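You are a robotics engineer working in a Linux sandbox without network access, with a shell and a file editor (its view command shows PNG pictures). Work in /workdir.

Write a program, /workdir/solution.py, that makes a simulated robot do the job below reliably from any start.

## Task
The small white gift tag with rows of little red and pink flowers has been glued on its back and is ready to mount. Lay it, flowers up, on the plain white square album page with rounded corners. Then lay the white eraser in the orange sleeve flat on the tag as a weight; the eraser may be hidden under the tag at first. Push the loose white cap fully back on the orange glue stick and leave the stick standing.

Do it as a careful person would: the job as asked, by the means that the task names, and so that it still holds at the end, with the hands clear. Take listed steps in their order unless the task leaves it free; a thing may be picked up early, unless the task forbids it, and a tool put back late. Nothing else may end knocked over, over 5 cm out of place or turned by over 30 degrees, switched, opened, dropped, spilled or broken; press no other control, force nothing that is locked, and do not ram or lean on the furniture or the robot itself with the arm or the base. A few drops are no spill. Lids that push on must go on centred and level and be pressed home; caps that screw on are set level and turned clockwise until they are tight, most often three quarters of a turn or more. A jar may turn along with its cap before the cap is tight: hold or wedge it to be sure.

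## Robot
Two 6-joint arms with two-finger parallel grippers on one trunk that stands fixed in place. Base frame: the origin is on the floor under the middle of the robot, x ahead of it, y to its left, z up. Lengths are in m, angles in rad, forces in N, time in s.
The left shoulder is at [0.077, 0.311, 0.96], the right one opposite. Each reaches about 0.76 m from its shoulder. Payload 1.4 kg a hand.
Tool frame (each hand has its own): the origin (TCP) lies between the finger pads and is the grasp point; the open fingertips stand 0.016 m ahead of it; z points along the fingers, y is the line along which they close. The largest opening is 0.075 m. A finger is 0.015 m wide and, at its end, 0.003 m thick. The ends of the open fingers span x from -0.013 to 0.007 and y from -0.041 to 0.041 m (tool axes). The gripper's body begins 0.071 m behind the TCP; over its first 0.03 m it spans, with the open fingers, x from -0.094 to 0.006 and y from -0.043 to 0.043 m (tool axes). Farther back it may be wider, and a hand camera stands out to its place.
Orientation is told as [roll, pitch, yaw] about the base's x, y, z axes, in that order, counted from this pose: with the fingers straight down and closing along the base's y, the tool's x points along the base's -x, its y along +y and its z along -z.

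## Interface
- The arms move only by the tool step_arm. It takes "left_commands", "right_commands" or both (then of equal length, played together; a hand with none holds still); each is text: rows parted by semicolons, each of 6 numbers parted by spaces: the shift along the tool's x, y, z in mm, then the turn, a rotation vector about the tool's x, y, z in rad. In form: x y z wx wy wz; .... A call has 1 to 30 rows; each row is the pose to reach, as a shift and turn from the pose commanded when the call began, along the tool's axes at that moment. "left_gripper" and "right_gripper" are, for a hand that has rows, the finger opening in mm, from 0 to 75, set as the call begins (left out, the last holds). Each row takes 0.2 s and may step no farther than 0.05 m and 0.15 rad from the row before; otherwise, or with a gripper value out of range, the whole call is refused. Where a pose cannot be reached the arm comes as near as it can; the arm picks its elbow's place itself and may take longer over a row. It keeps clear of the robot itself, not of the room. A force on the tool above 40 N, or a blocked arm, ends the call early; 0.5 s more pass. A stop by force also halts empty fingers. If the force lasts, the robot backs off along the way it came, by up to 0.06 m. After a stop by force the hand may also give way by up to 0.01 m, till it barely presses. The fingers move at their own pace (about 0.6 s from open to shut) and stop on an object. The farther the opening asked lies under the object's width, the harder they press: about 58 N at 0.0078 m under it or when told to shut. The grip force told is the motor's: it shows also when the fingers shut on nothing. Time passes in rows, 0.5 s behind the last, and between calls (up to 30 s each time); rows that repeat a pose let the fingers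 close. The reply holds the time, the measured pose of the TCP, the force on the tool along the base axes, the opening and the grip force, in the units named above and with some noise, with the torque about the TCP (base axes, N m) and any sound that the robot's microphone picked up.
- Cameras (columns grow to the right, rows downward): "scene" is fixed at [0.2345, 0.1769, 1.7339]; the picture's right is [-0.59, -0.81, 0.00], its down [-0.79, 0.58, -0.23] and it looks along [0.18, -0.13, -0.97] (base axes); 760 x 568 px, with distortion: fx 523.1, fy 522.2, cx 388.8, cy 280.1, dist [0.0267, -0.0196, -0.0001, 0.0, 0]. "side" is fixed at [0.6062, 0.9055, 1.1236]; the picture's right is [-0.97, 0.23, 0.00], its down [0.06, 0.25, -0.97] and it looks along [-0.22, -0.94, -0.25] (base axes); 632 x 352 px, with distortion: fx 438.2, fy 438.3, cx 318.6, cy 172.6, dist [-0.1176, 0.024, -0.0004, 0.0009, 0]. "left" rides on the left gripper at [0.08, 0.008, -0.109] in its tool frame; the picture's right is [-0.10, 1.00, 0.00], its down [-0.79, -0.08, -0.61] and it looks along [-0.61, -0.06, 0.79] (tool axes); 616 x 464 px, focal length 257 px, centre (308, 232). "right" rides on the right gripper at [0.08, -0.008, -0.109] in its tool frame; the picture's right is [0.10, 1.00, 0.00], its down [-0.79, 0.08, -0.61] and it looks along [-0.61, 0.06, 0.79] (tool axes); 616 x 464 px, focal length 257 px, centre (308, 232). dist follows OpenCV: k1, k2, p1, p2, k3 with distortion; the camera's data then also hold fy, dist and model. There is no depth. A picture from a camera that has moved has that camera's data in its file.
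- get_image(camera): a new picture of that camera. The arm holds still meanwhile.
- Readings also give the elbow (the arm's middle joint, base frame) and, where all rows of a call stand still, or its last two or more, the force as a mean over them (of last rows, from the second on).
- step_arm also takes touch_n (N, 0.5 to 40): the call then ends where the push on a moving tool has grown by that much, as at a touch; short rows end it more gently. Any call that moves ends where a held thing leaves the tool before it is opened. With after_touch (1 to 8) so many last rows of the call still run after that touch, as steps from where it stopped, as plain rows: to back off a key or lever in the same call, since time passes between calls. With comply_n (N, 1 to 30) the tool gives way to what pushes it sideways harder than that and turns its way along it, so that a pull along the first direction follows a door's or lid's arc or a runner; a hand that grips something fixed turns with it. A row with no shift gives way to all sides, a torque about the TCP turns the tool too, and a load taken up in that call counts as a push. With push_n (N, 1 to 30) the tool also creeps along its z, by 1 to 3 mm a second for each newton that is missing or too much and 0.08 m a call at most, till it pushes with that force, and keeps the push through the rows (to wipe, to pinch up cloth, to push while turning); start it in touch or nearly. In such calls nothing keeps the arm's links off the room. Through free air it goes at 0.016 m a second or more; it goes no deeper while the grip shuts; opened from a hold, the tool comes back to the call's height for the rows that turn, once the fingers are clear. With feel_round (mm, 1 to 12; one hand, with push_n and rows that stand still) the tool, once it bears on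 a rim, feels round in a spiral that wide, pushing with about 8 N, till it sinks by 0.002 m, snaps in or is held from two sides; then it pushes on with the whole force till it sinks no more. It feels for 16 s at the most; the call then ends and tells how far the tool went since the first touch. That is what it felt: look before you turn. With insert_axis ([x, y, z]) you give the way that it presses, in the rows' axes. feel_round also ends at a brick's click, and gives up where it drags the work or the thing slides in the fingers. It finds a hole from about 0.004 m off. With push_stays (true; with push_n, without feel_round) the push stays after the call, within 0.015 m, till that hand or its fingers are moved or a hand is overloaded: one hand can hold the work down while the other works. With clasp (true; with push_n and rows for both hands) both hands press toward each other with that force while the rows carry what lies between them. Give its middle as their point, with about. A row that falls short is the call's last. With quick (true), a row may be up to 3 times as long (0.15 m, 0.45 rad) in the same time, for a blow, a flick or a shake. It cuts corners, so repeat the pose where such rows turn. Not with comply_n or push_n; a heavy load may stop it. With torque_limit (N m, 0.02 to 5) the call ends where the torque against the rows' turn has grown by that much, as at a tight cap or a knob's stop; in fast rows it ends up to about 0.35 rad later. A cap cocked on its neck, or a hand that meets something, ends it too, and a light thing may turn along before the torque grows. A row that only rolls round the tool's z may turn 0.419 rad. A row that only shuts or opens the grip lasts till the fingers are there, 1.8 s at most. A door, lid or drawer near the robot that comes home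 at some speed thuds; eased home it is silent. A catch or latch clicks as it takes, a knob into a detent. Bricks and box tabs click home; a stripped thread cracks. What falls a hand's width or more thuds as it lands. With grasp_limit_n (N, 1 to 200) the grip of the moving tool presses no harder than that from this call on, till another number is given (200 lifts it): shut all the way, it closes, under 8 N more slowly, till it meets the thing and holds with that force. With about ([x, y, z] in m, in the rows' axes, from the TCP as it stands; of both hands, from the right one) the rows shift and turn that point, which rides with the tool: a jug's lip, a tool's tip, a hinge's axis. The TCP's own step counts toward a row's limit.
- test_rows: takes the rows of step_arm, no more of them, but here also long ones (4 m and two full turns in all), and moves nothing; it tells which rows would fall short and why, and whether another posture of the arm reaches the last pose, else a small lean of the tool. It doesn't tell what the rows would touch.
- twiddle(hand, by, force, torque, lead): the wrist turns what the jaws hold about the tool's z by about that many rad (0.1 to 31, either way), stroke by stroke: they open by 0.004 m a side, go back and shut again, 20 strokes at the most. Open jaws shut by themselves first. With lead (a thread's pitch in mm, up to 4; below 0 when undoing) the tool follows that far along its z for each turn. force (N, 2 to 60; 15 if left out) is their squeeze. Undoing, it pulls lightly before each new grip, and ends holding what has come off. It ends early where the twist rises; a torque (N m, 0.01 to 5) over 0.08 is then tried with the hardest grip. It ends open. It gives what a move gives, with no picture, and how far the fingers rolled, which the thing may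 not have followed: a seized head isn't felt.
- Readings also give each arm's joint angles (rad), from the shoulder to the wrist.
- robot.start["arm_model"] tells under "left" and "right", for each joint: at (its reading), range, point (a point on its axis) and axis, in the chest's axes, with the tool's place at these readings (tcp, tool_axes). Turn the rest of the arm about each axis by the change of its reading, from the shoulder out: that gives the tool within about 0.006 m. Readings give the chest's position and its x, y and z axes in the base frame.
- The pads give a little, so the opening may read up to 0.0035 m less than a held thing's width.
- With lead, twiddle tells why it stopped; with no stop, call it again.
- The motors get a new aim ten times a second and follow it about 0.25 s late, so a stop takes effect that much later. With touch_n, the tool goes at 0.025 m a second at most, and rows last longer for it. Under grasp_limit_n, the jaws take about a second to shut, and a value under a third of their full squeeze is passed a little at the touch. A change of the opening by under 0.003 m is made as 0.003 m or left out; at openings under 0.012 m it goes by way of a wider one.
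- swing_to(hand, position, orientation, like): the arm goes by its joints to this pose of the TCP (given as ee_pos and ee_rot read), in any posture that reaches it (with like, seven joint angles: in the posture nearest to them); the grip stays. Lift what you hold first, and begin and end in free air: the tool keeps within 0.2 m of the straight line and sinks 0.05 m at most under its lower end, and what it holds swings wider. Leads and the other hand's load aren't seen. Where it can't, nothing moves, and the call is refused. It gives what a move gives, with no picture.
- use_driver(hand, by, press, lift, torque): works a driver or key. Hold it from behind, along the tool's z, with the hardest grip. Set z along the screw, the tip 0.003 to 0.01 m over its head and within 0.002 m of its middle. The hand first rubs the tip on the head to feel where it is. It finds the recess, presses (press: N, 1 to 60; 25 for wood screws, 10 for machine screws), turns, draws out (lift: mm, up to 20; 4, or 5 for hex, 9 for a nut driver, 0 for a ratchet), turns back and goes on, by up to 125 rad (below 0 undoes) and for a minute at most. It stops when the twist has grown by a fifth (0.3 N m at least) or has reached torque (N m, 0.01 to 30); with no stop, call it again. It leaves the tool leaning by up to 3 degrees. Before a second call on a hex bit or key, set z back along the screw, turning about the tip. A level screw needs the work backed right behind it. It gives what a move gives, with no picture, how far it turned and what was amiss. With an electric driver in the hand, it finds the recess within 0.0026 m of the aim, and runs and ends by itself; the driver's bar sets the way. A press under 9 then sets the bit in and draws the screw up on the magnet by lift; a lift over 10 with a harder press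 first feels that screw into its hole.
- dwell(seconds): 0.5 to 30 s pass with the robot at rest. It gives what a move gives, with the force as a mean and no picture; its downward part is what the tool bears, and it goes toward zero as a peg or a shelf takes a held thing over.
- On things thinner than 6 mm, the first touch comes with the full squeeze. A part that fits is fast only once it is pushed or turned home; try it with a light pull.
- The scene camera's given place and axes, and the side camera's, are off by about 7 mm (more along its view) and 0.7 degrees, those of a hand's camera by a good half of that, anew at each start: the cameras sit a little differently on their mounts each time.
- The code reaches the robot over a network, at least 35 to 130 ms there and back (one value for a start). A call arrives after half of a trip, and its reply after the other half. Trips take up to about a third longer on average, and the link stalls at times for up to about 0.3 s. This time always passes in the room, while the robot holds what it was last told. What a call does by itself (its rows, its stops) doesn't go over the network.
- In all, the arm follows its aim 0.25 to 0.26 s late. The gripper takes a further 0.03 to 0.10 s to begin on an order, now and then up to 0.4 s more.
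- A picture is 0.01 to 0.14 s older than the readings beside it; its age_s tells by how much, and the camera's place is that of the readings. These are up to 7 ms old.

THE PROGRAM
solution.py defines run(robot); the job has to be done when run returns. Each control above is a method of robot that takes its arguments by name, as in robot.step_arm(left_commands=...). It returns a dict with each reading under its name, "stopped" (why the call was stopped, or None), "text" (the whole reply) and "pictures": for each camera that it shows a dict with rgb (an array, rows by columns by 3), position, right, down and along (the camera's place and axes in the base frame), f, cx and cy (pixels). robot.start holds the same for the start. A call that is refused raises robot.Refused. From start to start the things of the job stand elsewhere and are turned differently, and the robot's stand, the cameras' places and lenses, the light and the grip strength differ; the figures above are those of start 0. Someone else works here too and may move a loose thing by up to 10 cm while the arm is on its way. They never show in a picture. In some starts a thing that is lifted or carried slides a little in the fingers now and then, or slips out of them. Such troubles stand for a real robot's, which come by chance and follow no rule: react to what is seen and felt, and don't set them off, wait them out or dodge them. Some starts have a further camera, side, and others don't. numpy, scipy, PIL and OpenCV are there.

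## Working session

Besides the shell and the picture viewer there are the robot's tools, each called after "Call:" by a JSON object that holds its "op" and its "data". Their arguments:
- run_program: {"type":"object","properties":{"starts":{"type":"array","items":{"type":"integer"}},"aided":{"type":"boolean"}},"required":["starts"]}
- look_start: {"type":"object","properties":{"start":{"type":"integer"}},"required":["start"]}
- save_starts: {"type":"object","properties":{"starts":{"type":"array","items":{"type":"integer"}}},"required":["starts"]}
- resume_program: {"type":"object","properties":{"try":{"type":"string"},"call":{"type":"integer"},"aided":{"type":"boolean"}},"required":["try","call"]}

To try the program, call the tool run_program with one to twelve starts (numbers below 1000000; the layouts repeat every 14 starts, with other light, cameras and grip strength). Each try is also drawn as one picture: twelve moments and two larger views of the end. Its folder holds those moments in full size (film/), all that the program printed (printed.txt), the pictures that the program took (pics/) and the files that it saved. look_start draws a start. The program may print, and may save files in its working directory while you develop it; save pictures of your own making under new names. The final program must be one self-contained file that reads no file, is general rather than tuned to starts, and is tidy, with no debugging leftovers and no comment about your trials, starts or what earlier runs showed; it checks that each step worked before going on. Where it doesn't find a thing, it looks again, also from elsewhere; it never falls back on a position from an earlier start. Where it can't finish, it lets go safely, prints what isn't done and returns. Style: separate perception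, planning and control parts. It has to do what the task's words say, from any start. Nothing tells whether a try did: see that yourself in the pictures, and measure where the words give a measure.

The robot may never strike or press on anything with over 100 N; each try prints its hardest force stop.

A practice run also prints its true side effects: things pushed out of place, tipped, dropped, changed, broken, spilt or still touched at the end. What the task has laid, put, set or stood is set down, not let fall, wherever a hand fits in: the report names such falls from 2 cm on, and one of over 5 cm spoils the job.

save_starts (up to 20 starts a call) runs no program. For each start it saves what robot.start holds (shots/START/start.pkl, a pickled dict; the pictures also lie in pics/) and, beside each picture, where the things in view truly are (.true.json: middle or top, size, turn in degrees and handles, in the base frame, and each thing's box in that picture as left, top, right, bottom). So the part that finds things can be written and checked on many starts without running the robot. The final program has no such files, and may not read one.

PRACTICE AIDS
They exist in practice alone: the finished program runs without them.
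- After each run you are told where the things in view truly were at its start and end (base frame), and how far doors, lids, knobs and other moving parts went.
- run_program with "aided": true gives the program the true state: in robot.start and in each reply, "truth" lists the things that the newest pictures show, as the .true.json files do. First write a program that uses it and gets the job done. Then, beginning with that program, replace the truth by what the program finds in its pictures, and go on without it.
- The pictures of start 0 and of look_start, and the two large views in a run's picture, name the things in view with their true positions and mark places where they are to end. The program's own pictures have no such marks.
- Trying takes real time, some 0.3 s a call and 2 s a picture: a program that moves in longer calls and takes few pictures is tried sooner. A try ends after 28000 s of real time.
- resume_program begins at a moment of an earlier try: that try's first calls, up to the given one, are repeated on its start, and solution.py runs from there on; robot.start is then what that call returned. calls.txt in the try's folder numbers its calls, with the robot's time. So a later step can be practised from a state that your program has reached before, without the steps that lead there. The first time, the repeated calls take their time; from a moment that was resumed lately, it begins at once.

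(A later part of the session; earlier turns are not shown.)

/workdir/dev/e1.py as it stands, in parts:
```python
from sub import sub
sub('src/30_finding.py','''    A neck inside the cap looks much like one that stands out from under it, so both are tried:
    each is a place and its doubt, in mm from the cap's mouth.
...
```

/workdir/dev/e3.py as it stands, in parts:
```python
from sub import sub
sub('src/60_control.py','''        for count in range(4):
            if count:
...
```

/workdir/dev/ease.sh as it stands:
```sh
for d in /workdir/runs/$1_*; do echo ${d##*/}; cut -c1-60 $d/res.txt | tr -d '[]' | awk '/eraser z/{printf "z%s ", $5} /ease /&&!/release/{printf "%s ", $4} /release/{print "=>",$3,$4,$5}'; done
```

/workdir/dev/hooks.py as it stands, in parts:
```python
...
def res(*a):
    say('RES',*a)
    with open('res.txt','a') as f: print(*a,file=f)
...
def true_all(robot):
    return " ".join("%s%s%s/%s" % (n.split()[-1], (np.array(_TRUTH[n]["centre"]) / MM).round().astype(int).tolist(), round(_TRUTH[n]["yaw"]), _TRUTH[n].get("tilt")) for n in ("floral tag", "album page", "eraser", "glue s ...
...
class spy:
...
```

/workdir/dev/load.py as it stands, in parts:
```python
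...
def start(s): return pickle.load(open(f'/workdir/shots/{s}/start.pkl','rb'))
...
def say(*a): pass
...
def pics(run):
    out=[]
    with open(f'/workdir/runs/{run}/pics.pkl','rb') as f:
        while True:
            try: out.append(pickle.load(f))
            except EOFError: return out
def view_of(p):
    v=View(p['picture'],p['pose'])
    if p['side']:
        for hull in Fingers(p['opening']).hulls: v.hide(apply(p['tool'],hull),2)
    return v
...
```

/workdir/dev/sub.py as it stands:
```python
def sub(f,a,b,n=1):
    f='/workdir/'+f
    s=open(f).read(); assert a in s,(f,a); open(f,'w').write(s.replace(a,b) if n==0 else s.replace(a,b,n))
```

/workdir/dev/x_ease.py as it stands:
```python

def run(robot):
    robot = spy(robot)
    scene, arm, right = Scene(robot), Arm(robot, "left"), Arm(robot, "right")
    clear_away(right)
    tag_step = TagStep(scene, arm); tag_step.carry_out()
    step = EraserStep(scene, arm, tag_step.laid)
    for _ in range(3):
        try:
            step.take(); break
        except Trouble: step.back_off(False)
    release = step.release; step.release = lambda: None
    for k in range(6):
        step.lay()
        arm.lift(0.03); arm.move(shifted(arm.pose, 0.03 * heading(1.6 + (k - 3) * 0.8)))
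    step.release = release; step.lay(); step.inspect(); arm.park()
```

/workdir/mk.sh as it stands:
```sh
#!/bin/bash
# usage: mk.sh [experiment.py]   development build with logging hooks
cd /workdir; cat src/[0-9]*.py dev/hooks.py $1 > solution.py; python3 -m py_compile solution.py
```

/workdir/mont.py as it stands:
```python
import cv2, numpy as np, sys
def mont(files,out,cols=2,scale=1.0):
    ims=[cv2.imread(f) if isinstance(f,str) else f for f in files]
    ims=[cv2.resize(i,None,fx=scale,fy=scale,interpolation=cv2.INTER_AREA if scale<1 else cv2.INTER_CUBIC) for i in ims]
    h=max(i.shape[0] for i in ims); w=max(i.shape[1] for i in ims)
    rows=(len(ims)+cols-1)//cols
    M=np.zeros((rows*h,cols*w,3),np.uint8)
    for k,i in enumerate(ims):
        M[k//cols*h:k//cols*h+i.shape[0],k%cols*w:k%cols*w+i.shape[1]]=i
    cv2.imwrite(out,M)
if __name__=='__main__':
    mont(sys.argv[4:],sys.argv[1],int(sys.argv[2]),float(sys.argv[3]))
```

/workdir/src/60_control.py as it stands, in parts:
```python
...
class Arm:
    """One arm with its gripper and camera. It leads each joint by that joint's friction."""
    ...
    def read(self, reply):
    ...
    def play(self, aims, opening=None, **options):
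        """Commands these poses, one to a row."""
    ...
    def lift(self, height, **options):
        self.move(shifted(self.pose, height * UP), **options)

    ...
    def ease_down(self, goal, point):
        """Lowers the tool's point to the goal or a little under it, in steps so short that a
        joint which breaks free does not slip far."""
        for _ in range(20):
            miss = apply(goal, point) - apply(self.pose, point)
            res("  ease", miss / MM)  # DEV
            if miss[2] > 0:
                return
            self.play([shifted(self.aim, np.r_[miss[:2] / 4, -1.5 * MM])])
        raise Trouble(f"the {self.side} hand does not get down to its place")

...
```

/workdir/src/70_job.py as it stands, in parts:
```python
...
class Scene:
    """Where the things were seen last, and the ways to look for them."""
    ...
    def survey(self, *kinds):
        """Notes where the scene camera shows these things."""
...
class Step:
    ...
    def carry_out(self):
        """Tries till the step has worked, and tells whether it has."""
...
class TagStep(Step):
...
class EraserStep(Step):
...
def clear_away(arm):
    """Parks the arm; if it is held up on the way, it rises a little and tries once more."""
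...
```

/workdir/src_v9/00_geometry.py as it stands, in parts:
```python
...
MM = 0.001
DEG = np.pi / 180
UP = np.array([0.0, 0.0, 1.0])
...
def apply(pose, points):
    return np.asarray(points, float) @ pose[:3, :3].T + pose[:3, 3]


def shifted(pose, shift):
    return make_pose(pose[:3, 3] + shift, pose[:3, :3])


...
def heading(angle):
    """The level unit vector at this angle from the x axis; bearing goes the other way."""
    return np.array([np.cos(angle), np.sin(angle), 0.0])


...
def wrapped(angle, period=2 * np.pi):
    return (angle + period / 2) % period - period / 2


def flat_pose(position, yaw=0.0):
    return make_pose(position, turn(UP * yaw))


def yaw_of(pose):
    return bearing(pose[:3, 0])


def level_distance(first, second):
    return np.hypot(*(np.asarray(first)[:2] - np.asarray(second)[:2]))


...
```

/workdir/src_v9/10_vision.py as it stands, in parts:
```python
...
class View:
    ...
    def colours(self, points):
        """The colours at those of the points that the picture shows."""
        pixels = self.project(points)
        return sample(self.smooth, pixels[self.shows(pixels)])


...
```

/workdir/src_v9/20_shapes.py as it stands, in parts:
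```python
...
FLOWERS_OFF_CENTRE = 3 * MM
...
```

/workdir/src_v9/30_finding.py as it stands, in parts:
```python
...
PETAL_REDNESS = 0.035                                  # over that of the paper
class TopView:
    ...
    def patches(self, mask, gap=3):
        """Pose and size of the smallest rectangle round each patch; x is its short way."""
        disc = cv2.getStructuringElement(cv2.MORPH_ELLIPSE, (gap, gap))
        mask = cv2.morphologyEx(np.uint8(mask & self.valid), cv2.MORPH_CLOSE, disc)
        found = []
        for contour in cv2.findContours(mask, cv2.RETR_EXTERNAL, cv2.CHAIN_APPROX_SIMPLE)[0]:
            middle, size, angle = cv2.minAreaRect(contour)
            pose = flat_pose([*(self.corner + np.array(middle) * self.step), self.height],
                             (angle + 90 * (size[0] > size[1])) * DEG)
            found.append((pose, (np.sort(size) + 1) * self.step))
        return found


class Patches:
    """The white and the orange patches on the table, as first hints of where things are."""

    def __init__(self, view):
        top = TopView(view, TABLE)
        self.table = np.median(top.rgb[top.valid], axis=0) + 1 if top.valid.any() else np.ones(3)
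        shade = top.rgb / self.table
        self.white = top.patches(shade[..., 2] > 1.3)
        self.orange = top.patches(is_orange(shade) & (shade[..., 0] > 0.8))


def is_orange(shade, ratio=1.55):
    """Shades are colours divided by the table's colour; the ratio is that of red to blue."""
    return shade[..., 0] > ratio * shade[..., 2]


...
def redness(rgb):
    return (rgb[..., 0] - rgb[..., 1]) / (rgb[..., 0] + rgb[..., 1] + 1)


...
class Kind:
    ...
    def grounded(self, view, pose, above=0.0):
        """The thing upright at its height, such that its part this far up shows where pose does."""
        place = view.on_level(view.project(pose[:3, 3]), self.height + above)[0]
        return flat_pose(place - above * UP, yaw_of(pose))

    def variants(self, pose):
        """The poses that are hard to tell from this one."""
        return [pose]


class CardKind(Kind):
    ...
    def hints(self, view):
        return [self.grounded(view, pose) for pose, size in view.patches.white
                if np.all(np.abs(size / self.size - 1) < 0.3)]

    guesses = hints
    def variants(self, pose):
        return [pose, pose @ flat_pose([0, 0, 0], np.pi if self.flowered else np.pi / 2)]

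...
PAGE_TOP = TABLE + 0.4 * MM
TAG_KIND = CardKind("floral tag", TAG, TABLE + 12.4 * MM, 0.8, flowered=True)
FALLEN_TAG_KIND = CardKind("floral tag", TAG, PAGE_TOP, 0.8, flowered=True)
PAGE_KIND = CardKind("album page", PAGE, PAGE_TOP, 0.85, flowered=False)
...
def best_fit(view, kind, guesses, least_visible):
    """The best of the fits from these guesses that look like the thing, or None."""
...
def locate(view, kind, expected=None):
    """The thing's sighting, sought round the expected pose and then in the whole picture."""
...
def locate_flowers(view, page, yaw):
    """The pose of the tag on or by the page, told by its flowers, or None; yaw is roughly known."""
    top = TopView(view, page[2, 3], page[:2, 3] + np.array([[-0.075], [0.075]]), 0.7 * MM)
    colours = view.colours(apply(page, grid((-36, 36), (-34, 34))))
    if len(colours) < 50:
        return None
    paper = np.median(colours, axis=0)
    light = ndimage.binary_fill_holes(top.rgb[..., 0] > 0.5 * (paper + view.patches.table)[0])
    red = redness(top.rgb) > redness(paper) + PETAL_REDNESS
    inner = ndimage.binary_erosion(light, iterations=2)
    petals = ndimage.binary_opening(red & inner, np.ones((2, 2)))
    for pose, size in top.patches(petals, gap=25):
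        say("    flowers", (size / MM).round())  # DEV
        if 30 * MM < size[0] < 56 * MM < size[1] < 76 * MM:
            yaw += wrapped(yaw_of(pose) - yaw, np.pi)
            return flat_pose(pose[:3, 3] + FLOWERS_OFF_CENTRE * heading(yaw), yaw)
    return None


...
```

Call:
{"op": "run_program", "data": {"starts": [270,264,272], "aided": true}}

```text
start 270: the program ran to its end; ended at 126 s after 117 calls; force stops 0; side effects: none; picture: runs/077_start270/film.png
truly, at the start (base frame, m): floral tag middle [0.499, 0.21, 0.772], turned -90.0 degrees; album page middle [0.586, -0.077, 0.76], turned -80.0 degrees; eraser middle [0.5, 0.21, 0.766], turned -90.0 degrees; glue stick middle [0.453, -0.326, 0.803], turned -100.0 degrees; glue core middle [0.453, -0.326, 0.823], slid to -0.0 (shut 0.0, open 0.012); glue stick cap middle [0.44, -0.2, 0.777], turned -90.0 degrees; glue stick knob middle [0.453, -0.326, 0.764], turned to -0.0 degrees (shut 0.0, open 720.0); plain gift tag middle [0.683, 0.415, 0.76], turned 121.0 degrees
truly, at the end (base frame, m): floral tag middle [0.587, -0.081, 0.761], turned -150.0 degrees; album page middle [0.586, -0.077, 0.76], turned -80.0 degrees; eraser middle [0.582, -0.08, 0.767], turned -139.0 degrees; glue stick middle [0.453, -0.326, 0.803], turned -100.0 degrees; glue core middle [0.453, -0.326, 0.823], slid to -0.0 (shut 0.0, open 0.012); glue stick knob middle [0.453, -0.326, 0.764], turned to -0.0 degrees (shut 0.0, open 720.0); glue stick cap middle [0.44, -0.2, 0.777], turned -90.0 degrees
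truly, parts that move: glue core slides from 0 (shut) to 12 (open) mm: -0 at the start, -0 to -0 on the way, -0 at the end; glue stick knob turns from 0 (shut) to 720 (open) degrees: -0 at the start, -0 to -0 on the way, -0 at the end; clip jaw turns from 0 (shut) to 32 (open) degrees: 2 at the start, 2 to 2 on the way, 2 at the end; tag end turns from 0 (shut) to 80 (open) degrees: 0 at the start, 0 to 0 on the way, 0 at the end; tin lid turns from 0 (shut) to 115 (open) degrees: -0 at the start, -0 to -0 on the way, -0 at the end; booklet cover turns from 0 (shut) to 178 (open) degrees: -0 at the start, -0 to -0 on the way, -0 at the end; tag end turns from 0 (shut) to 80 (open) degrees: -0 at the start, -0 to -0 on the way, -0 at the end; tag end turns from 0 (shut) to 80 (open) degrees: 0 at the start, 0 to 0 on the way, 0 at the end

start 264: the program ran to its end; ended at 131 s after 112 calls; force stops 0; side effects: none; picture: runs/077_start264/film.png
truly, at the start (base frame, m): floral tag middle [0.549, 0.21, 0.772], turned -90.0 degrees; album page middle [0.674, -0.007, 0.76], turned -150.0 degrees; eraser middle [0.55, 0.21, 0.766], turned -90.0 degrees; glue stick middle [0.543, -0.143, 0.803], turned -72.0 degrees; glue stick cap middle [0.49, -0.2, 0.777], turned -90.0 degrees; glue core middle [0.543, -0.143, 0.823], slid to -0.0 (shut 0.0, open 0.012); glue stick knob middle [0.543, -0.143, 0.764], turned to -0.0 degrees (shut 0.0, open 720.0)
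truly, at the end (base frame, m): floral tag middle [0.675, -0.008, 0.761], turned -140.0 degrees; album page middle [0.674, -0.007, 0.76], turned -150.0 degrees; eraser middle [0.67, -0.006, 0.767], turned -126.0 degrees; glue stick middle [0.543, -0.143, 0.803], turned -72.0 degrees; glue stick cap middle [0.49, -0.2, 0.777], turned -90.0 degrees
truly, parts that move: glue core slides from 0 (shut) to 12 (open) mm: -0 at the start, -0 to -0 on the way, -0 at the end; glue stick knob turns from 0 (shut) to 720 (open) degrees: -0 at the start, -0 to -0 on the way, -0 at the end; clip jaw turns from 0 (shut) to 32 (open) degrees: 2 at the start, 2 to 2 on the way, 2 at the end; tag end turns from 0 (shut) to 80 (open) degrees: 0 at the start, 0 to 0 on the way, 0 at the end; tin lid turns from 0 (shut) to 115 (open) degrees: -0 at the start, -0 to -0 on the way, -0 at the end; booklet cover turns from 0 (shut) to 178 (open) degrees: -0 at the start, -0 to -0 on the way, -0 at the end; tag end turns from 0 (shut) to 80 (open) degrees: -0 at the start, -0 to -0 on the way, -0 at the end; tag end turns from 0 (shut) to 80 (open) degrees: 0 at the start, 0 to 0 on the way, 0 at the end

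start 272: the program ran to its end; ended at 171 s after 169 calls; force stops 0; side effects: none; picture: runs/077_start272/film.png
truly, at the start (base frame, m): floral tag middle [0.499, 0.26, 0.772], turned -90.0 degrees; album page middle [0.531, -0.038, 0.76], turned 34.0 degrees; eraser middle [0.5, 0.26, 0.766], turned -90.0 degrees; glue stick middle [0.603, -0.134, 0.803], turned 88.0 degrees; glue stick cap middle [0.44, -0.15, 0.777], turned -90.0 degrees; glue core middle [0.603, -0.134, 0.823], slid to -0.0 (shut 0.0, open 0.012)
truly, at the end (base frame, m): floral tag middle [0.531, -0.039, 0.761], turned -145.0 degrees; album page middle [0.531, -0.038, 0.76], turned 34.0 degrees; eraser middle [0.527, -0.04, 0.767], turned -146.0 degrees; glue stick middle [0.603, -0.134, 0.803], turned 88.0 degrees; glue stick cap middle [0.44, -0.15, 0.777], turned -90.0 degrees
truly, parts that move: glue core slides from 0 (shut) to 12 (open) mm: -0 at the start, -0 to -0 on the way, -0 at the end; clip jaw turns from 0 (shut) to 32 (open) degrees: 2 at the start, 2 to 2 on the way, 2 at the end; tag end turns from 0 (shut) to 80 (open) degrees: 0 at the start, 0 to 0 on the way, 0 at the end; tin lid turns from 0 (shut) to 115 (open) degrees: -0 at the start, -0 to -0 on the way, -0 at the end; booklet cover turns from 0 (shut) to 178 (open) degrees: -0 at the start, -0 to -0 on the way, -0 at the end; tag end turns from 0 (shut) to 80 (open) degrees: -0 at the start, -0 to -0 on the way, -0 at the end; tag end turns from 0 (shut) to 80 (open) degrees: 0 at the start, 0 to 0 on the way, 0 at the end; glue stick knob turns from 0 (shut) to 720 (open) degrees: -0 at the start, -0 to -0 on the way, -0 at the end
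```

```bash
cd /workdir && dev/ease.sh 077
```

```text
077_start264
z29.9 z16.24 -3.74 -1.01 0.99 => -0.17 -0.42 11.51
z27.96 z22.29 -9.79 -2.62 -1.43 0.39 => -1.65 -1.41 12.11
z29.31 z15.62 -3.12 1.71 => -2.24 0.28 10.79
z28.96 z17.72 -5.23 2.33 => -3.61 0.12 10.17
z26.5 z17.19 -4.69 -3.9 -3.11 -2.11 -1.51 -0.41 3.11 => -0.85 -1.39 9.39
z29.33 z14.8 -2.3 -1.4 0.39 => -0.58 -1.03 12.11
z27.65 z14.76 -2.26 -1.27 -1.17 1.95 => -1.13 -1.32 10.55
077_start270
z30.69 z15.38 -2.89 -2.53 -2.57 -0.45 -1.35 -1.09 0.3 => 0.21 -5.55 12.2
z28.95 z20.79 -8.29 -5.39 -0.43 -0.53 2.09 => -1.91 -3.98 10.41
z28.74 z17.38 -4.88 -3.36 1.95 => -3.27 -2.24 10.55
z28.13 z17.57 -5.07 -0.15 3.83 => -4.27 -3.4 8.67
z27.49 z14.91 -2.42 2.21 => -3.57 -1.58 10.29
z27.52 z16.17 -3.67 -1.46 -0.76 1.5 => -1.33 -3.63 11.
z26.35 z16.48 -3.98 -2.56 -0.31 -0.51 2.94 => -2.05 -4.13 9.55
077_start272
z28.51 z14.61 -2.11 -2.26 -2.35 -5.44 -5.68 -6.47 -6.91 -7.39 -3.48 -3.51 -2.33 -2.57 -1.8 -1.93 -1.24 -0.77 1.94 => -2.01 -2.66 10.55
z32.49 z18.98 -6.48 -2.46 -1.92 0.58 => -4.31 -2.4 11.92
z30.37 z21.32 -8.82 -8.46 -8.55 -8.92 -6.94 -7.26 -7.51 -7.57 -7.29 -4.8 -4.91 -4.75 -4.72 -3.52 -3.04 -0.86 0.76 => -1.46 -2.83 11.73
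z28.1 z18.24 -5.74 -2.81 -2.71 -1.91 -0.51 1.19 => -2.64 -1.84 11.31
z28.39 z16.04 -3.54 -3.15 0.52 => -4.15 -0.44 11.97
z29.95 z18.41 -5.91 -5.84 -6.16 -6.59 -6.74 -6.9 -7.75 -7.89 -8.56 -6.78 -4.77 -4.41 -4.75 -1.53 -1.68 -0.92 1.41 => -1.01 -2.61 11.09
z30.65 z20.56 -8.06 -6.74 -2.45 -1.24 1.42 => -3.5 -1.28 11.07
```

```bash
cd /workdir/dev && python3 - <<'EOF'
from sub import sub
sub('src/60_control.py','''        """Lowers the tool's point to the goal or a little under it, in steps so short that a
        joint which breaks free does not slip far."""
        for _ in range(20):
            miss = apply(goal, point) - apply(self.pose, point)
            res("  ease", miss / MM)  # DEV
            if miss[2] > 0:
                return
            self.play([shifted(self.aim, np.r_[miss[:2] / 4, -1.5 * MM])])
''','''        """Lowers the tool's point to the goal's height or a little under it, in steps so short
        that a joint which breaks free does not slip far."""
        for _ in range(30):
            res("  ease", (apply(goal, point) - apply(self.pose, point)) / MM)  # DEV
            if apply(self.pose, point)[2] < apply(goal, point)[2]:
                return
            self.play([shifted(self.aim, -1.5 * MM * UP)])
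''')
EOF
cd /workdir; ./mk.sh dev/x_ease.py
```

```text
(no output)
```

Call:
{"op": "run_program", "data": {"starts": [270,264,272], "aided": true}}

```text
start 270: the program ran to its end; ended at 133 s after 123 calls; force stops 0; side effects: none; picture: runs/078_start270/film.png
truly, at the start (base frame, m): floral tag middle [0.499, 0.21, 0.772], turned -90.0 degrees; album page middle [0.586, -0.077, 0.76], turned -80.0 degrees; eraser middle [0.5, 0.21, 0.766], turned -90.0 degrees; glue stick middle [0.453, -0.326, 0.803], turned -100.0 degrees; glue core middle [0.453, -0.326, 0.823], slid to -0.0 (shut 0.0, open 0.012); glue stick cap middle [0.44, -0.2, 0.777], turned -90.0 degrees; glue stick knob middle [0.453, -0.326, 0.764], turned to -0.0 degrees (shut 0.0, open 720.0); plain gift tag middle [0.683, 0.415, 0.76], turned 121.0 degrees
truly, at the end (base frame, m): floral tag middle [0.587, -0.08, 0.761], turned -150.0 degrees; album page middle [0.586, -0.077, 0.76], turned -80.0 degrees; eraser middle [0.58, -0.079, 0.767], turned -138.0 degrees; glue stick middle [0.453, -0.326, 0.803], turned -100.0 degrees; glue core middle [0.453, -0.326, 0.823], slid to -0.0 (shut 0.0, open 0.012); glue stick knob middle [0.453, -0.326, 0.764], turned to -0.0 degrees (shut 0.0, open 720.0); glue stick cap middle [0.44, -0.2, 0.777], turned -90.0 degrees
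truly, parts that move: glue core slides from 0 (shut) to 12 (open) mm: -0 at the start, -0 to -0 on the way, -0 at the end; glue stick knob turns from 0 (shut) to 720 (open) degrees: -0 at the start, -0 to -0 on the way, -0 at the end; clip jaw turns from 0 (shut) to 32 (open) degrees: 2 at the start, 2 to 2 on the way, 2 at the end; tag end turns from 0 (shut) to 80 (open) degrees: 0 at the start, 0 to 0 on the way, 0 at the end; tin lid turns from 0 (shut) to 115 (open) degrees: -0 at the start, -0 to -0 on the way, -0 at the end; booklet cover turns from 0 (shut) to 178 (open) degrees: -0 at the start, -0 to -0 on the way, -0 at the end; tag end turns from 0 (shut) to 80 (open) degrees: -0 at the start, -0 to -0 on the way, -0 at the end; tag end turns from 0 (shut) to 80 (open) degrees: 0 at the start, 0 to 0 on the way, 0 at the end

start 264: the program ran to its end; ended at 140 s after 125 calls; force stops 0; side effects: none; picture: runs/078_start264/film.png
truly, at the start (base frame, m): floral tag middle [0.549, 0.21, 0.772], turned -90.0 degrees; album page middle [0.674, -0.007, 0.76], turned -150.0 degrees; eraser middle [0.55, 0.21, 0.766], turned -90.0 degrees; glue stick middle [0.543, -0.143, 0.803], turned -72.0 degrees; glue stick cap middle [0.49, -0.2, 0.777], turned -90.0 degrees; glue core middle [0.543, -0.143, 0.823], slid to -0.0 (shut 0.0, open 0.012); glue stick knob middle [0.543, -0.143, 0.764], turned to -0.0 degrees (shut 0.0, open 720.0)
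truly, at the end (base frame, m): floral tag middle [0.674, -0.009, 0.761], turned -140.0 degrees; album page middle [0.674, -0.007, 0.76], turned -150.0 degrees; eraser middle [0.668, -0.006, 0.767], turned -128.0 degrees; glue stick middle [0.543, -0.143, 0.803], turned -72.0 degrees; glue stick cap middle [0.49, -0.2, 0.777], turned -90.0 degrees
truly, parts that move: glue core slides from 0 (shut) to 12 (open) mm: -0 at the start, -0 to -0 on the way, -0 at the end; glue stick knob turns from 0 (shut) to 720 (open) degrees: -0 at the start, -0 to -0 on the way, -0 at the end; clip jaw turns from 0 (shut) to 32 (open) degrees: 2 at the start, 2 to 2 on the way, 2 at the end; tag end turns from 0 (shut) to 80 (open) degrees: 0 at the start, 0 to 0 on the way, 0 at the end; tin lid turns from 0 (shut) to 115 (open) degrees: -0 at the start, -0 to -0 on the way, -0 at the end; booklet cover turns from 0 (shut) to 178 (open) degrees: -0 at the start, -0 to -0 on the way, -0 at the end; tag end turns from 0 (shut) to 80 (open) degrees: -0 at the start, -0 to -0 on the way, -0 at the end; tag end turns from 0 (shut) to 80 (open) degrees: 0 at the start, 0 to 0 on the way, 0 at the end

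start 272: the program crashed; ended at 198 s after 224 calls; force stops 0; side effects: none; picture: runs/078_start272/film.png
truly, at the start (base frame, m): floral tag middle [0.499, 0.26, 0.772], turned -90.0 degrees; album page middle [0.531, -0.038, 0.76], turned 34.0 degrees; eraser middle [0.5, 0.26, 0.766], turned -90.0 degrees; glue stick middle [0.603, -0.134, 0.803], turned 88.0 degrees; glue stick cap middle [0.44, -0.15, 0.777], turned -90.0 degrees; glue core middle [0.603, -0.134, 0.823], slid to -0.0 (shut 0.0, open 0.012)
truly, at the end (base frame, m): floral tag middle [0.544, 0.048, 0.76], turned -134.0 degrees; album page middle [0.531, -0.038, 0.76], turned 34.0 degrees; eraser middle [0.5, 0.26, 0.766], turned -89.0 degrees; glue stick middle [0.603, -0.134, 0.803], turned 88.0 degrees; glue stick cap middle [0.44, -0.15, 0.777], turned -90.0 degrees; glue core middle [0.603, -0.134, 0.823], slid to -0.0 (shut 0.0, open 0.012); glue stick knob middle [0.603, -0.134, 0.764], turned to -0.0 degrees (shut 0.0, open 720.0); pear card middle [0.775, -0.118, 0.776], turned 23.0 degrees; bone folder middle [0.786, -0.061, 0.765], turned -174.0 degrees; offcut card middle [0.779, -0.171, 0.76], turned 19.0 degrees; glue bottle middle [0.801, 0.114, 0.782], turned 146.0 degrees; clip jaw middle [0.769, 0.152, 0.768], turned to 2.0 degrees (shut 0.0, open 32.0)
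truly, parts that move: glue core slides from 0 (shut) to 12 (open) mm: -0 at the start, -0 to -0 on the way, -0 at the end; clip jaw turns from 0 (shut) to 32 (open) degrees: 2 at the start, 2 to 2 on the way, 2 at the end; tag end turns from 0 (shut) to 80 (open) degrees: 0 at the start, 0 to 0 on the way, 0 at the end; tin lid turns from 0 (shut) to 115 (open) degrees: -0 at the start, -0 to -0 on the way, -0 at the end; booklet cover turns from 0 (shut) to 178 (open) degrees: -0 at the start, -0 to -0 on the way, -0 at the end; tag end turns from 0 (shut) to 80 (open) degrees: -0 at the start, -0 to -0 on the way, -0 at the end; tag end turns from 0 (shut) to 80 (open) degrees: 0 at the start, 0 to 0 on the way, 0 at the end; glue stick knob turns from 0 (shut) to 720 (open) degrees: -0 at the start, -0 to -0 on the way, -0 at the end
Not done: laying the tag on the page, because the floral tag is not to be seen.
Traceback (most recent call last):
  File "solution.py", line 1947, in run
    step.take(); break
    ~~~~~~~~~^^
  File "solution.py", line 1654, in take
    tag, eraser = self.tag(), scene.seek(arm, ERASER_KIND)
                  ~~~~~~~~^^
  File "solution.py", line 1643, in tag
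    return shifted(self.laid_tag, self.scene.recall(self.arm, PAGE_KIND)[:3, 3])
  File "solution.py", line 55, in shifted
    return make_pose(pose[:3, 3] + shift, pose[:3, :3])
                     ~~~~^^^^^^^
TypeError: 'NoneType' object is not subscriptable
```

```bash
cd /workdir && dev/ease.sh 078
```

```text
078_start264
z29.41 z16.11 -3.62 -2.61 0.4 => -4.53 -2.42 12.09
z27.75 z17.67 -5.17 -4.97 -5.8 -5.6 -5.92 -6.87 -6.97 -6.78 -6.98 -7.82 -3.79 -2.49 -1.59 -1.82 0.17 => 0.6 -4.05 12.33
z30.09 z13.85 -1.35 -1.88 -0.86 -0.36 1.44 => -2.82 -0.61 11.06
z28.94 z19.54 -7.04 -1. -0.5 0.5 => -4.46 -2.35 12.
z25.92 z14.42 -1.92 -0.82 0.18 => -2.2 -0.94 12.32
z29.1 z16.07 -3.57 -1.25 -1.58 2.35 => -4.32 0.85 10.15
z29.29 z15.49 -2.99 -2.52 -0.51 0.38 => -2.99 -0.93 12.12
078_start270
z30.08 z16.68 -4.19 -2.35 -0.38 0.31 => -2.02 -2.72 12.19
z29.79 z18.45 -5.95 -4.02 -3.82 -3.2 0.51 => -3.93 -3.82 11.99
z29.79 z13.66 -1.16 -0.27 0.08 => -3.37 -2.19 12.42
z31.41 z13.42 -0.92 -1.49 -1.04 0.59 => -3.69 -2.2 11.91
z27.09 z20.19 -7.69 -6.29 -1.08 -1.42 -0.32 0.17 => -2.17 -2.79 12.33
z28.69 z17.62 -5.12 -3.22 -1.24 -1.2 1.52 => -2.5 -2.46 10.98
z28.87 z18.37 -5.87 -3.4 -2.24 -0.21 0.55 => -3.89 -3.55 11.94
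078_start272
```

```bash
cd /workdir && cat runs/078_start272/res.txt | cut -c1-200; awk '/ridge/{f=1} f{print; c++} c>48{exit}' runs/078_start272/dev.txt | cut -c1-160; ls runs/078_start272/pics | grep png | head -22 | tr '\n' ' '
```

```text
TROUBLE the left arm did not get through (stopped in row 19 (left hand): the held thing left the tool; the commanded pose is now the measured one) tag[503,260,803]-90/30 page[531,-38,760]34/0 eraser[5
TROUBLE the floral tag is not to be seen tag[544,48,760]-134/0 page[531,-38,760]34/0 eraser[500,260,766]-89/0 stick[603,-134,803]88/0 cap[440,-150,777]-90/0
TROUBLE the floral tag is not to be seen tag[544,48,760]-134/0 page[531,-38,760]34/0 eraser[500,260,766]-89/0 stick[603,-134,803]88/0 cap[440,-150,777]-90/0
TROUBLE the floral tag is not to be seen tag[544,48,760]-134/0 page[531,-38,760]34/0 eraser[500,260,766]-89/0 stick[603,-134,803]88/0 cap[440,-150,777]-90/0
TROUBLE the floral tag is not to be seen tag[544,48,760]-134/0 page[531,-38,760]34/0 eraser[500,260,766]-89/0 stick[603,-134,803]88/0 cap[440,-150,777]-90/0
TROUBLE the floral tag is not to be seen tag[544,48,760]-134/0 page[531,-38,760]34/0 eraser[500,260,766]-89/0 stick[603,-134,803]88/0 cap[440,-150,777]-90/0
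    ridge 2.03
    PIC 5 scene
    fits album page [(0.99, 1.0, 1), (0.7, 1.0, 1)]
  plan lay the tag score 0.93 [(-57, 31)]
    l t 25.2 p [517.3  41.3 818. ] lag [  7.2 -57.2  -7.1] lead [  36.   91. -196.  146. -147.  -99.] F [ 0.  -0.2 -0.1] w 0.0 g 0.1 stopped in row 19 (left han
    TEXT ['stopped in row 19 (left hand): the held thing left the tool; the commanded pose is now the measured one']
RES TROUBLE the left arm did not get through (stopped in row 19 (left hand): the held thing left the tool; the commanded pose is now the measured one) tag[503,2
    l t 26.8 p [517.3  42.  836.3] lag [-0.8 -0.3  5.1] lead [  1. -16.   7.   2.   1.   2.] F [ 3.1 -1.8 -3.5] w 0.0 g 0.1  
    l t 28.4 p [517.5  41.9 836.3] lag [-0.9 -0.2  5. ] lead [  1. -16.   7.   2.  -2.  -0.] F [-0.3 -0.2  0.6] w 74.5 g 0.0  
    l t 30.3 p [517.5  41.9 898.9] lag [ 1.8 -1.   9.1] lead [  1. -15.  -4.   2.   2.   2.] F [ 0.5  0.2 -2.3] w 74.5 g 0.1  
    l t 31.7 p [495.8  -9.9 902.8] lag [-0.2 -1.6 -2.7] lead [  3.  12. -12.   7.   3.   3.] F [-8.9  7.2 -1.3] w 74.5 g 0.0  
    l t 32.5 p [496.2 -10.4 903.8] lag [-0.6 -1.1 -3.7] lead [ 3. 12. -8.  5.  3.  4.] F [-4.8  3.6 -0.6] w 74.5 g 0.0  
    PIC 6 left
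    flowers [24. 46.]
    fits album page [(0.96, 1.0, 1), (0.96, 1.0, 1), (0.02, 1.0, 1)]
    level miss -5.1 [ 0.36 -0.41] errors [ -0.    0.6   0.7  -3.4  -1.4   1.1 -12.2   0.1   6. ]
  track album page [-22.46   3.47   0.02   0.02   0.2    0.57]
    PIC 7 left
    flowers [26. 45.]
    l t 34.3 p [272.5 472.2 997.9] lag [-2.6 -2.3  2. ] lead [ -3. -11.   4.   9.  -9.  -5.] F [5.7 2.9 2.3] w 74.5 g 0.0  
    l t 35.1 p [272.1 472.  998.3] lag [-2.2 -2.1  1.6] lead [-2. -9.  4.  7. -9. -5.] F [4.  1.7 1.9] w 74.5 g 0.0  
    PIC 8 scene
    fits floral tag [(0.54, 1.0, 1), (0.53, 1.0, 1)]
    fits album page []
    fits glue stick [(0.67, 1.0, 1), (0.67, 1.0, 1), (0.42, 1.0, 0)]
    fits cap [(0.89, 1.0, 1), (0.56, 1.0, 0), (0.51, 1.0, 1)]
    fits eraser [(0.88, 1.0, 1), (0.52, 1.0, 0), (0.52, 1.0, 0)]
    l t 37.2 p [484.5 252.1 907. ] lag [-1.6  1.2 -6.9] lead [-3. 12.  8. -6.  1.  7.] F [ 0.6 -0.5  2.9] w 74.5 g 0.1  
    l t 38.0 p [484.4 251.7 906.6] lag [-1.5  1.6 -6.5] lead [-3. 11.  8. -6.  2.  5.] F [-2.3 -0.6  1.8] w 74.5 g 0.0  
    PIC 9 left
    fits eraser [(0.88, 1.0, 1), (0.88, 1.0, 1), (0.03, 1.0, 0)]
    level miss 3.6 [ 0.22 -0.33] errors [ -0.    0.7   0.4  -3.6  -1.3   1.1 -12.8  -0.3   8.6]
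    edge [0.39 0.26 0.76] 0.99 1.0
    l t 40.8 p [484.2 251.4 906.3] lag [-0.1  1.5 -2.8] lead [-4.  7.  0. -1.  0.  2.] F [-2.2  0.7  0.5] w 21.7 g 0.1  
    l t 42.0 p [269.3 469.4 996.1] lag [0.6 0.5 3.6] lead [ -4. -11.  -6.   1.  -7.  -7.] F [ 0.3 -1.3 -4. ] w 21.7 g 0.0  
    l t 42.8 p [269.2 469.4 996.2] lag [0.7 0.5 3.5] lead [ -5. -10.  -6.   0.  -9.  -7.] F [ 0.7 -0.5 -2. ] w 21.7 g 0.0  
    PIC 10 scene
    fits floral tag []
    l t 44.1 p [422.2 300.8 902.2] lag [-2.3 -0.9 -2.1] lead [2. 1. 6. 1. 1. 8.] F [-3.2  1.2  0.4] w 21.7 g 0.0  
    l t 44.9 p [421.9 300.4 902.2] lag [-2.  -0.5 -2.1] lead [1. 2. 5. 1. 1. 5.] F [0.5 0.4 0.5] w 21.7 g 0.0  
    PIC 11 left
    fits floral tag [(0.5, 1.0, 0), (0.5, 1.0, 0), (0.35, 1.0, 0)]
    fits floral tag [(0.92, 1.0, 0), (0.71, 1.0, 0), (0.46, 1.0, 1)]
    l t 46.2 p [388.7 147.6 901.6] lag [-2.5  0.2 -1.5] lead [ 3. -0.  5.  3.  2.  3.] F [2.6 0.6 1.5] w 21.7 g 0.1  
    l t 47.0 p [388.  146.9 901.4] lag [-1.8  0.9 -1.3] lead [ 1. -1.  5.  1.  2.  2.] F [ 2.2 -0.4  0.7] w 21.7 g 0.1  
    PIC 12 left
    fits floral tag [(0.28, 1.0, 0), (0.28, 1.0, 0), (0.21, 1.0, 0)]
    fits floral tag [(0.64, 0.59, 0), (0.56, 0.58, 0)]
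    l t 48.5 p [398.5 423.1 900.8] lag [-0.3 -0.1 -0.8] lead [-3.  4. -3.  4. -6.  0.] F [-3.4 -1.8 -1.3] w 21.7 g 0.1  
000_left.png 000_right.png 000_scene.png 000_side.png 003_scene.png 006_left.png 012_left.png 015_left.png 022_left.png 023_scene.png 032_left.png 033_left.png 036_scene.png 039_left.png 044_scene.png 047_left.png 050_left.png 054_left.png 057_left.png 061_left.png 064_left.png 067_left.png 
```

```bash
cd /workdir && python3 - <<'EOF'
import cv2,sys
sys.path.insert(0,'/workdir')
from mont import mont
d='runs/078_start272/pics/'
a=cv2.imread(d+'036_scene.png'); b=cv2.imread(d+'033_left.png'); c=cv2.imread(d+'050_left.png')
a=cv2.resize(a[230:462,200:508],None,fx=2,fy=2,interpolation=cv2.INTER_CUBIC)
mont([a,b],'v/a.png',2,1.0)
EOF
sed -n 12,26p runs/078_start272/calls.txt
```

```text
12 13.2 s step_arm
13 13.3 s get_image
14 14.2 s step_arm
15 15.8 s step_arm
16 16.8 s step_arm
17 18.4 s step_arm
18 20.2 s step_arm
19 20.3 s get_image
20 20.4 s get_image
21 25.2 s step_arm
22 26.8 s step_arm
23 28.4 s step_arm
24 30.3 s step_arm
25 31.7 s swing_to
26 32.5 s step_arm
```

View /workdir/v/a.png

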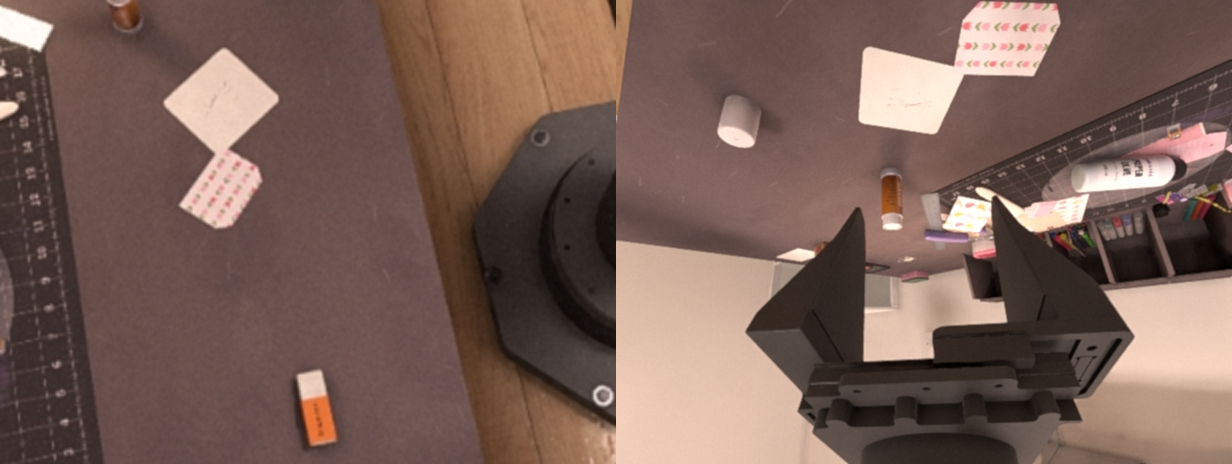

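```bash
cd /workdir && ls -d runs/0[3-7]*_start* | wc -l; grep -H "held thing left\|slipped out" runs/0*/res.txt | sed 's/the .* arm did not get through (stopped in row//; s/: the held.*one)//' | cut -c6-150; echo; grep -l "  stroke" runs/0*/res.txt | tr '\n' ' '
```

```text
268
031_start11/res.txt:TROUBLE the left arm was stopped (stopped in row 10 (left hand) tag[525,36,761]-84/0 page[523,34,760]-85/0 eraser[499,210,784
031_start11/res.txt:TROUBLE the load has slipped out of the fingers tag[525,36,761]-84/0 page[523,34,760]-85/0 eraser[499,210,784]-90/0 stick[622
036_start23/res.txt:TROUBLE the left arm was stopped (stopped in row 5 (left hand) tag[499,14,761]-114/0 page[499,16,760]67/0 eraser[450,260,766]
036_start23/res.txt:TROUBLE the load has slipped out of the fingers tag[499,14,761]-114/0 page[499,16,760]67/0 eraser[450,260,766]-90/0 stick[445
036_start28/res.txt:TROUBLE the left arm was stopped (stopped in row 8 (left hand) tag[503,-1,761]-84/0 page[502,-4,760]-84/0 eraser[546,262,781]
036_start28/res.txt:TROUBLE the load has slipped out of the fingers tag[503,-1,761]-84/0 page[502,-4,760]-84/0 eraser[546,262,781]-90/1 stick[564
038_start0/res.txt:TROUBLE the load has slipped out of the fingers tag[503,-3,761]-87/0 page[502,-4,760]-84/0 eraser[523,130,766]-89/0 stick[564,
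038_start11/res.txt:TROUBLE the load has slipped out of the fingers tag[530,33,761]-86/0 page[527,33,760]-85/0 eraser[529,29,767]-85/0 stick[622,
038_start2/res.txt:TROUBLE the load has slipped out of the fingers tag[595,103,761]-136/0 page[596,104,760]44/0 eraser[597,108,767]-134/0 stick[5
038_start3/res.txt:TROUBLE the load has slipped out of the fingers tag[532,72,761]-135/0 page[531,76,760]136/0 eraser[552,85,766]-134/0 stick[544
056_start46/res.txt:TROUBLE  6 (left hand) tag[591,-74,761]-91/0 page[586,-77,760]-80/0 eraser[552,155,784]-89/0 stick[453,-326,803]-100/0 cap[44
078_start272/res.txt:TROUBLE  19 (left hand) tag[503,260,803]-90/30 page[531,-38,760]34/0 eraser[500,260,766]-89/0 stick[603,-134,803]88/0 cap[44

runs/053_start0/res.txt runs/053_start4/res.txt runs/053_start9/res.txt runs/054_start0/res.txt runs/054_start1/res.txt runs/054_start12/res.txt runs/054_start4/res.txt runs/054_start9/res.txt runs/062_start65/res.txt runs/072_start285/res.txt 
```

```bash
cd /workdir/dev && python3 - <<'EOF'
from sub import sub
sub('src/30_finding.py','''            found.append((pose, (np.sort(size) + 1) * self.step))
        return found
''','''            found.append((pose, (np.sort(size) + 1) * self.step))
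        return found

    def flowers(self, paper, table):
        """The poses of the patches of petals that are as large as the tag's, from two colours."""
        light = ndimage.binary_fill_holes(self.rgb[..., 0] > 0.5 * (paper + table)[0])
        red = redness(self.rgb) > redness(paper) + PETAL_REDNESS
        inner = ndimage.binary_erosion(light, iterations=2)
        petals = ndimage.binary_opening(red & inner, np.ones((2, 2)))
        patches = self.patches(petals, gap=round(17.5 * MM / self.step))
        for _, size in patches: size[0] > 0.02 and self.step < MM and say("    flowers", (size / MM).round())  # DEV
        return [pose for pose, size in patches if 30 * MM < size[0] < 56 * MM < size[1] < 76 * MM]
''')
sub('src/30_finding.py','''    """The white and the orange patches on the table, as first hints of where things are."""
''','''    """The white, orange and flowered patches on the table, as first hints of where things are."""
''')
sub('src/30_finding.py','''        self.white = top.patches(shade[..., 2] > 1.3)
        self.orange = top.patches(is_orange(shade) & (shade[..., 0] > 0.8))
''','''        self.white = top.patches(shade[..., 2] > 1.3)
        self.orange = top.patches(is_orange(shade) & (shade[..., 0] > 0.8))
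        paper = top.rgb[top.valid & (shade[..., 2] > 1.6)]
        self.flowered = top.flowers(np.median(paper, axis=0), self.table) if len(paper) else []
''')
sub('src/30_finding.py','''        return [self.grounded(view, pose) for pose, size in view.patches.white
                if np.all(np.abs(size / self.size - 1) < 0.3)]
''','''        sized = [pose for pose, size in view.patches.white
                 if np.all(np.abs(size / self.size - 1) < 0.3)]
        return [self.grounded(view, pose) for pose in sized + view.patches.flowered * self.flowered]
''')
sub('src/30_finding.py','''    paper = np.median(colours, axis=0)
    light = ndimage.binary_fill_holes(top.rgb[..., 0] > 0.5 * (paper + view.patches.table)[0])
    red = redness(top.rgb) > redness(paper) + PETAL_REDNESS
    inner = ndimage.binary_erosion(light, iterations=2)
    petals = ndimage.binary_opening(red & inner, np.ones((2, 2)))
    for pose, size in top.patches(petals, gap=25):
        say("    flowers", (size / MM).round())  # DEV
        if 30 * MM < size[0] < 56 * MM < size[1] < 76 * MM:
            yaw += wrapped(yaw_of(pose) - yaw, np.pi)
            return flat_pose(pose[:3, 3] + FLOWERS_OFF_CENTRE * heading(yaw), yaw)
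    return None
''','''    for pose in top.flowers(np.median(colours, axis=0), view.patches.table):
        yaw += wrapped(yaw_of(pose) - yaw, np.pi)
        return flat_pose(pose[:3, 3] + FLOWERS_OFF_CENTRE * heading(yaw), yaw)
    return None
''')
EOF
cat > e_fl.py <<'EOF'
from load import *
import time
P=pics('078_start272')
for k in (0,6,7,8,10,11,12,13,14,15,16,17):
    v=view_of(P[k]); t=time.time(); fl=v.patches.flowered; dt=time.time()-t
    s=locate(v,FALLEN_TAG_KIND if k else TAG_KIND)
    print(k,P[k]['side'],'%.2fs'%dt,[(p[:2,3]/MM).round().tolist() for p in fl], s and (round(s.quality,2),(s.position/MM).round()))
EOF
python3 e_fl.py
```

```text
0 None 0.05s [[525.0, 245.0]] (np.float64(0.96), array([522., 249., 777.]))
6 left 0.03s [[544.0, 35.0]] (np.float64(0.86), array([538.,  39., 765.]))
7 left 0.03s [[541.0, 38.0]] (np.float64(0.87), array([539.,  39., 761.]))
8 None 0.04s [[563.0, 33.0]] (np.float64(0.92), array([563.,  38., 767.]))
10 None 0.04s [[564.0, 33.0]] (np.float64(0.91), array([563.,  38., 766.]))
11 left 0.03s [] None
12 left 0.03s [] None
13 left 0.03s [] None
14 left 0.03s [] None
15 left 0.03s [] None
16 left 0.03s [[546.0, 39.0]] (np.float64(0.86), array([542.,  43., 764.]))
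17 left 0.03s [] None
```

```bash
cd /workdir/dev && cat > e_fl2.py <<'EOF'
from load import *
bad=0;n=0;extra=[]
for d in sorted(glob.glob('/workdir/runs/06[678]_*')+glob.glob('/workdir/runs/07[24]_*')):
    with open(d+'/pics.pkl','rb') as f: P=[pickle.load(f) for _ in range(2)]
    for p in P:
        v=view_of(p); t=p['truth'].get('floral tag')
        if not t: continue
        n+=1
        for kind in (TAG_KIND,):
            s=locate(v,kind)
            if not s or level_distance(s.position,np.array(t['centre']))>0.04: bad+=1; print(d[-12:],p['side'],s and s.position)
        for h in v.patches.flowered:
            if level_distance(h[:3,3],np.array(t['centre']))>0.05:
                f=best_fit(v,FALLEN_TAG_KIND,FALLEN_TAG_KIND.variants(h),0.6)
                extra.append((d[-12:],(h[:2,3]/MM).round().tolist(),f and round(f.quality,2)))
print(n,bad,len(extra),extra[:8],[e for e in extra if e[2]])
EOF
python3 e_fl2.py; cd ..; ./mk.sh; dev/ease.sh 077 >/dev/null
```

```text
120 0 42 [('/066_start88', [774.0, -165.0], None), ('/066_start88', [772.0, 131.0], None), ('/066_start90', [766.0, 189.0], None), ('/066_start93', [767.0, -82.0], None), ('067_start200', [774.0, 132.0], None), ('067_start201', [777.0, 139.0], None), ('067_start202', [766.0, 189.0], None), ('067_start202', [765.0, -49.0], None)] []
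```

Call:
{"op": "resume_program", "data": {"try": "078_start272", "call": 21, "aided": true}}

```text
start 272: the program crashed; ended at 25 s after 0 calls; force stops 0; side effects: none; picture: runs/079_start272/film.png
truly, at the start (base frame, m): floral tag middle [0.499, 0.26, 0.772], turned -90.0 degrees; album page middle [0.531, -0.038, 0.76], turned 34.0 degrees; eraser middle [0.5, 0.26, 0.766], turned -90.0 degrees; glue stick middle [0.603, -0.134, 0.803], turned 88.0 degrees; glue stick cap middle [0.44, -0.15, 0.777], turned -90.0 degrees; glue core middle [0.603, -0.134, 0.823], slid to -0.0 (shut 0.0, open 0.012)
truly, at the end (base frame, m): floral tag middle [0.544, 0.048, 0.76], turned -134.0 degrees; album page middle [0.531, -0.038, 0.76], turned 34.0 degrees; eraser middle [0.5, 0.26, 0.766], turned -89.0 degrees; glue stick middle [0.603, -0.134, 0.803], turned 88.0 degrees; glue core middle [0.603, -0.134, 0.823], slid to -0.0 (shut 0.0, open 0.012); glue stick knob middle [0.603, -0.134, 0.764], turned to -0.0 degrees (shut 0.0, open 720.0); glue stick cap middle [0.44, -0.15, 0.777], turned -90.0 degrees; clip jaw middle [0.769, 0.152, 0.768], turned to 2.0 degrees (shut 0.0, open 32.0); glue bottle middle [0.801, 0.114, 0.782], turned 146.0 degrees; bone folder middle [0.786, -0.061, 0.765], turned -174.0 degrees; pear card middle [0.775, -0.118, 0.776], turned 23.0 degrees; booklet cover middle [0.814, 0.142, 0.764], turned to -0.0 degrees (shut 0.0, open 178.0); booklet middle [0.814, 0.143, 0.763], turned -78.0 degrees; floral-backed gift tag middle [0.83, 0.166, 0.765], turned -177.0 degrees; cutting mat middle [0.85, 0.1, 0.761], turned -90.0 degrees; tag end middle [0.83, 0.191, 0.766], turned to -0.0 degrees (shut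 0.0, open 80.0)
truly, parts that move: glue core slides from 0 (shut) to 12 (open) mm: -0 at the start, -0 to -0 on the way, -0 at the end; clip jaw turns from 0 (shut) to 32 (open) degrees: 2 at the start, 2 to 2 on the way, 2 at the end; tag end turns from 0 (shut) to 80 (open) degrees: 0 at the start, 0 to 0 on the way, 0 at the end; tin lid turns from 0 (shut) to 115 (open) degrees: -0 at the start, -0 to -0 on the way, -0 at the end; booklet cover turns from 0 (shut) to 178 (open) degrees: -0 at the start, -0 to -0 on the way, -0 at the end; tag end turns from 0 (shut) to 80 (open) degrees: -0 at the start, -0 to -0 on the way, -0 at the end; tag end turns from 0 (shut) to 80 (open) degrees: 0 at the start, 0 to 0 on the way, 0 at the end; glue stick knob turns from 0 (shut) to 720 (open) degrees: -0 at the start, -0 to -0 on the way, -0 at the end
Traceback (most recent call last):
  File "solution.py", line 1882, in run
    scene, left, right = Scene(robot), Arm(robot, "left"), Arm(robot, "right")
                                       ~~~^^^^^^^^^^^^^^^
  File "solution.py", line 1162, in __init__
    picture = robot.start["pictures"][side]
              ~~~~~~~~~~~~~~~~~~~~~~~^^^^^^
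KeyError: 'left'
```

```bash
cd /workdir && cat dev/rs.sh; ls dev | tr '\n' ' '; grep -l "class Resum\|def resume\|arm_model" dev/*.py
```

```text
#!/bin/bash
# results of a run
cd /workdir; for d in $(ls -d runs/$1_start* | sort -t t -k3 -n); do echo "== $d"; grep -vE "${2:-^  }" $d/res.txt | sed 's/array//g' | cut -c1-230; grep -h Traceback -A12 $d/printed.txt | tail -4; done
b1.py b2.py b3.py b4.py b5.py b6.py bundle.py c118.py c118b.py c118c.py capany.py capcommon.py cnt.sh common.py drift.sh e1.py e10.py e11.py e12.py e13.py e14.py e15.py e16.py e17.py e18.py e2.py e3.py e4.py e5.py e6.py e7.py e8.py e9.py e_cap.py e_cap2.py e_fl.py e_fl2.py e_over.py e_ridge.py ease.sh edge.py elb.py erq.py fing.pkl fingfit.py flowchk.py flowchk2.py held.py held_tags.pkl hooks.py j.py kin.py lib.py lint.py load.py margins.py neckany.py pgfit.py pgfit2.py probe.py pshow.py rows.pkl rs.sh scenechk.py show.py stq.py stq2.py stv.py sub.py sum.sh t1.py t10.py t11.py t12.py t13.py t14.py t15.py t16.py t17.py t2.py t3.py t4.py t5.py t6.py t7.py t8.py t9.py tagheld.py tilt.py v1.py v2.py wfit.py wfit2.py x1.py x10.py x11.py x12.py x13.py x14.py x15.py x16.py x17.py x18.py x2.py x3.py x4.py x5.py x6.py x7.py x8.py x9.py x_drop.py x_ease.py dev/kin.py
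```

Call:
{"op": "save_starts", "data": {"starts": [272]}}

```text
shots/272: start.pkl, pics/000_scene.true.json, pics/000_right.true.json, pics/000_left.true.json, pics/000_side.true.json
```

```bash
cd /workdir && python3 - <<'EOF'
import pickle,base64,zlib
s=pickle.load(open('shots/272/start.pkl','rb'))
s['pictures']={k:v for k,v in s['pictures'].items() if k in('left','right')}
blob=base64.b85encode(zlib.compress(pickle.dumps(s))).decode()
open('dev/x_res.py','w').write('''
def run(robot):
    import base64, zlib
    now = robot.start
    robot = spy(robot); robot.start = _pickle.loads(zlib.decompress(base64.b85decode(%r)))
    scene, left, right = Scene(robot), Arm(robot, "left"), Arm(robot, "right")
    for arm in (left, right):
        arm.joints = None; arm.read(now); arm.aim = arm.reading
    tag_step = TagStep(scene, left); tag_step.yaw = -2.0; left.source = left.pose
    scene.places[PAGE_KIND] = flat_pose([0.545, -0.04, PAGE_TOP], 34 * DEG)
    left.lift(0.02, pace=0.005)
    if tag_step.carry_out():
        EraserStep(scene, left, tag_step.laid).carry_out()
    clear_away(left); scene.survey(); res("END", true_all(robot))
''' % blob)
EOF
./mk.sh dev/x_res.py
```

```text
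(no output)
```

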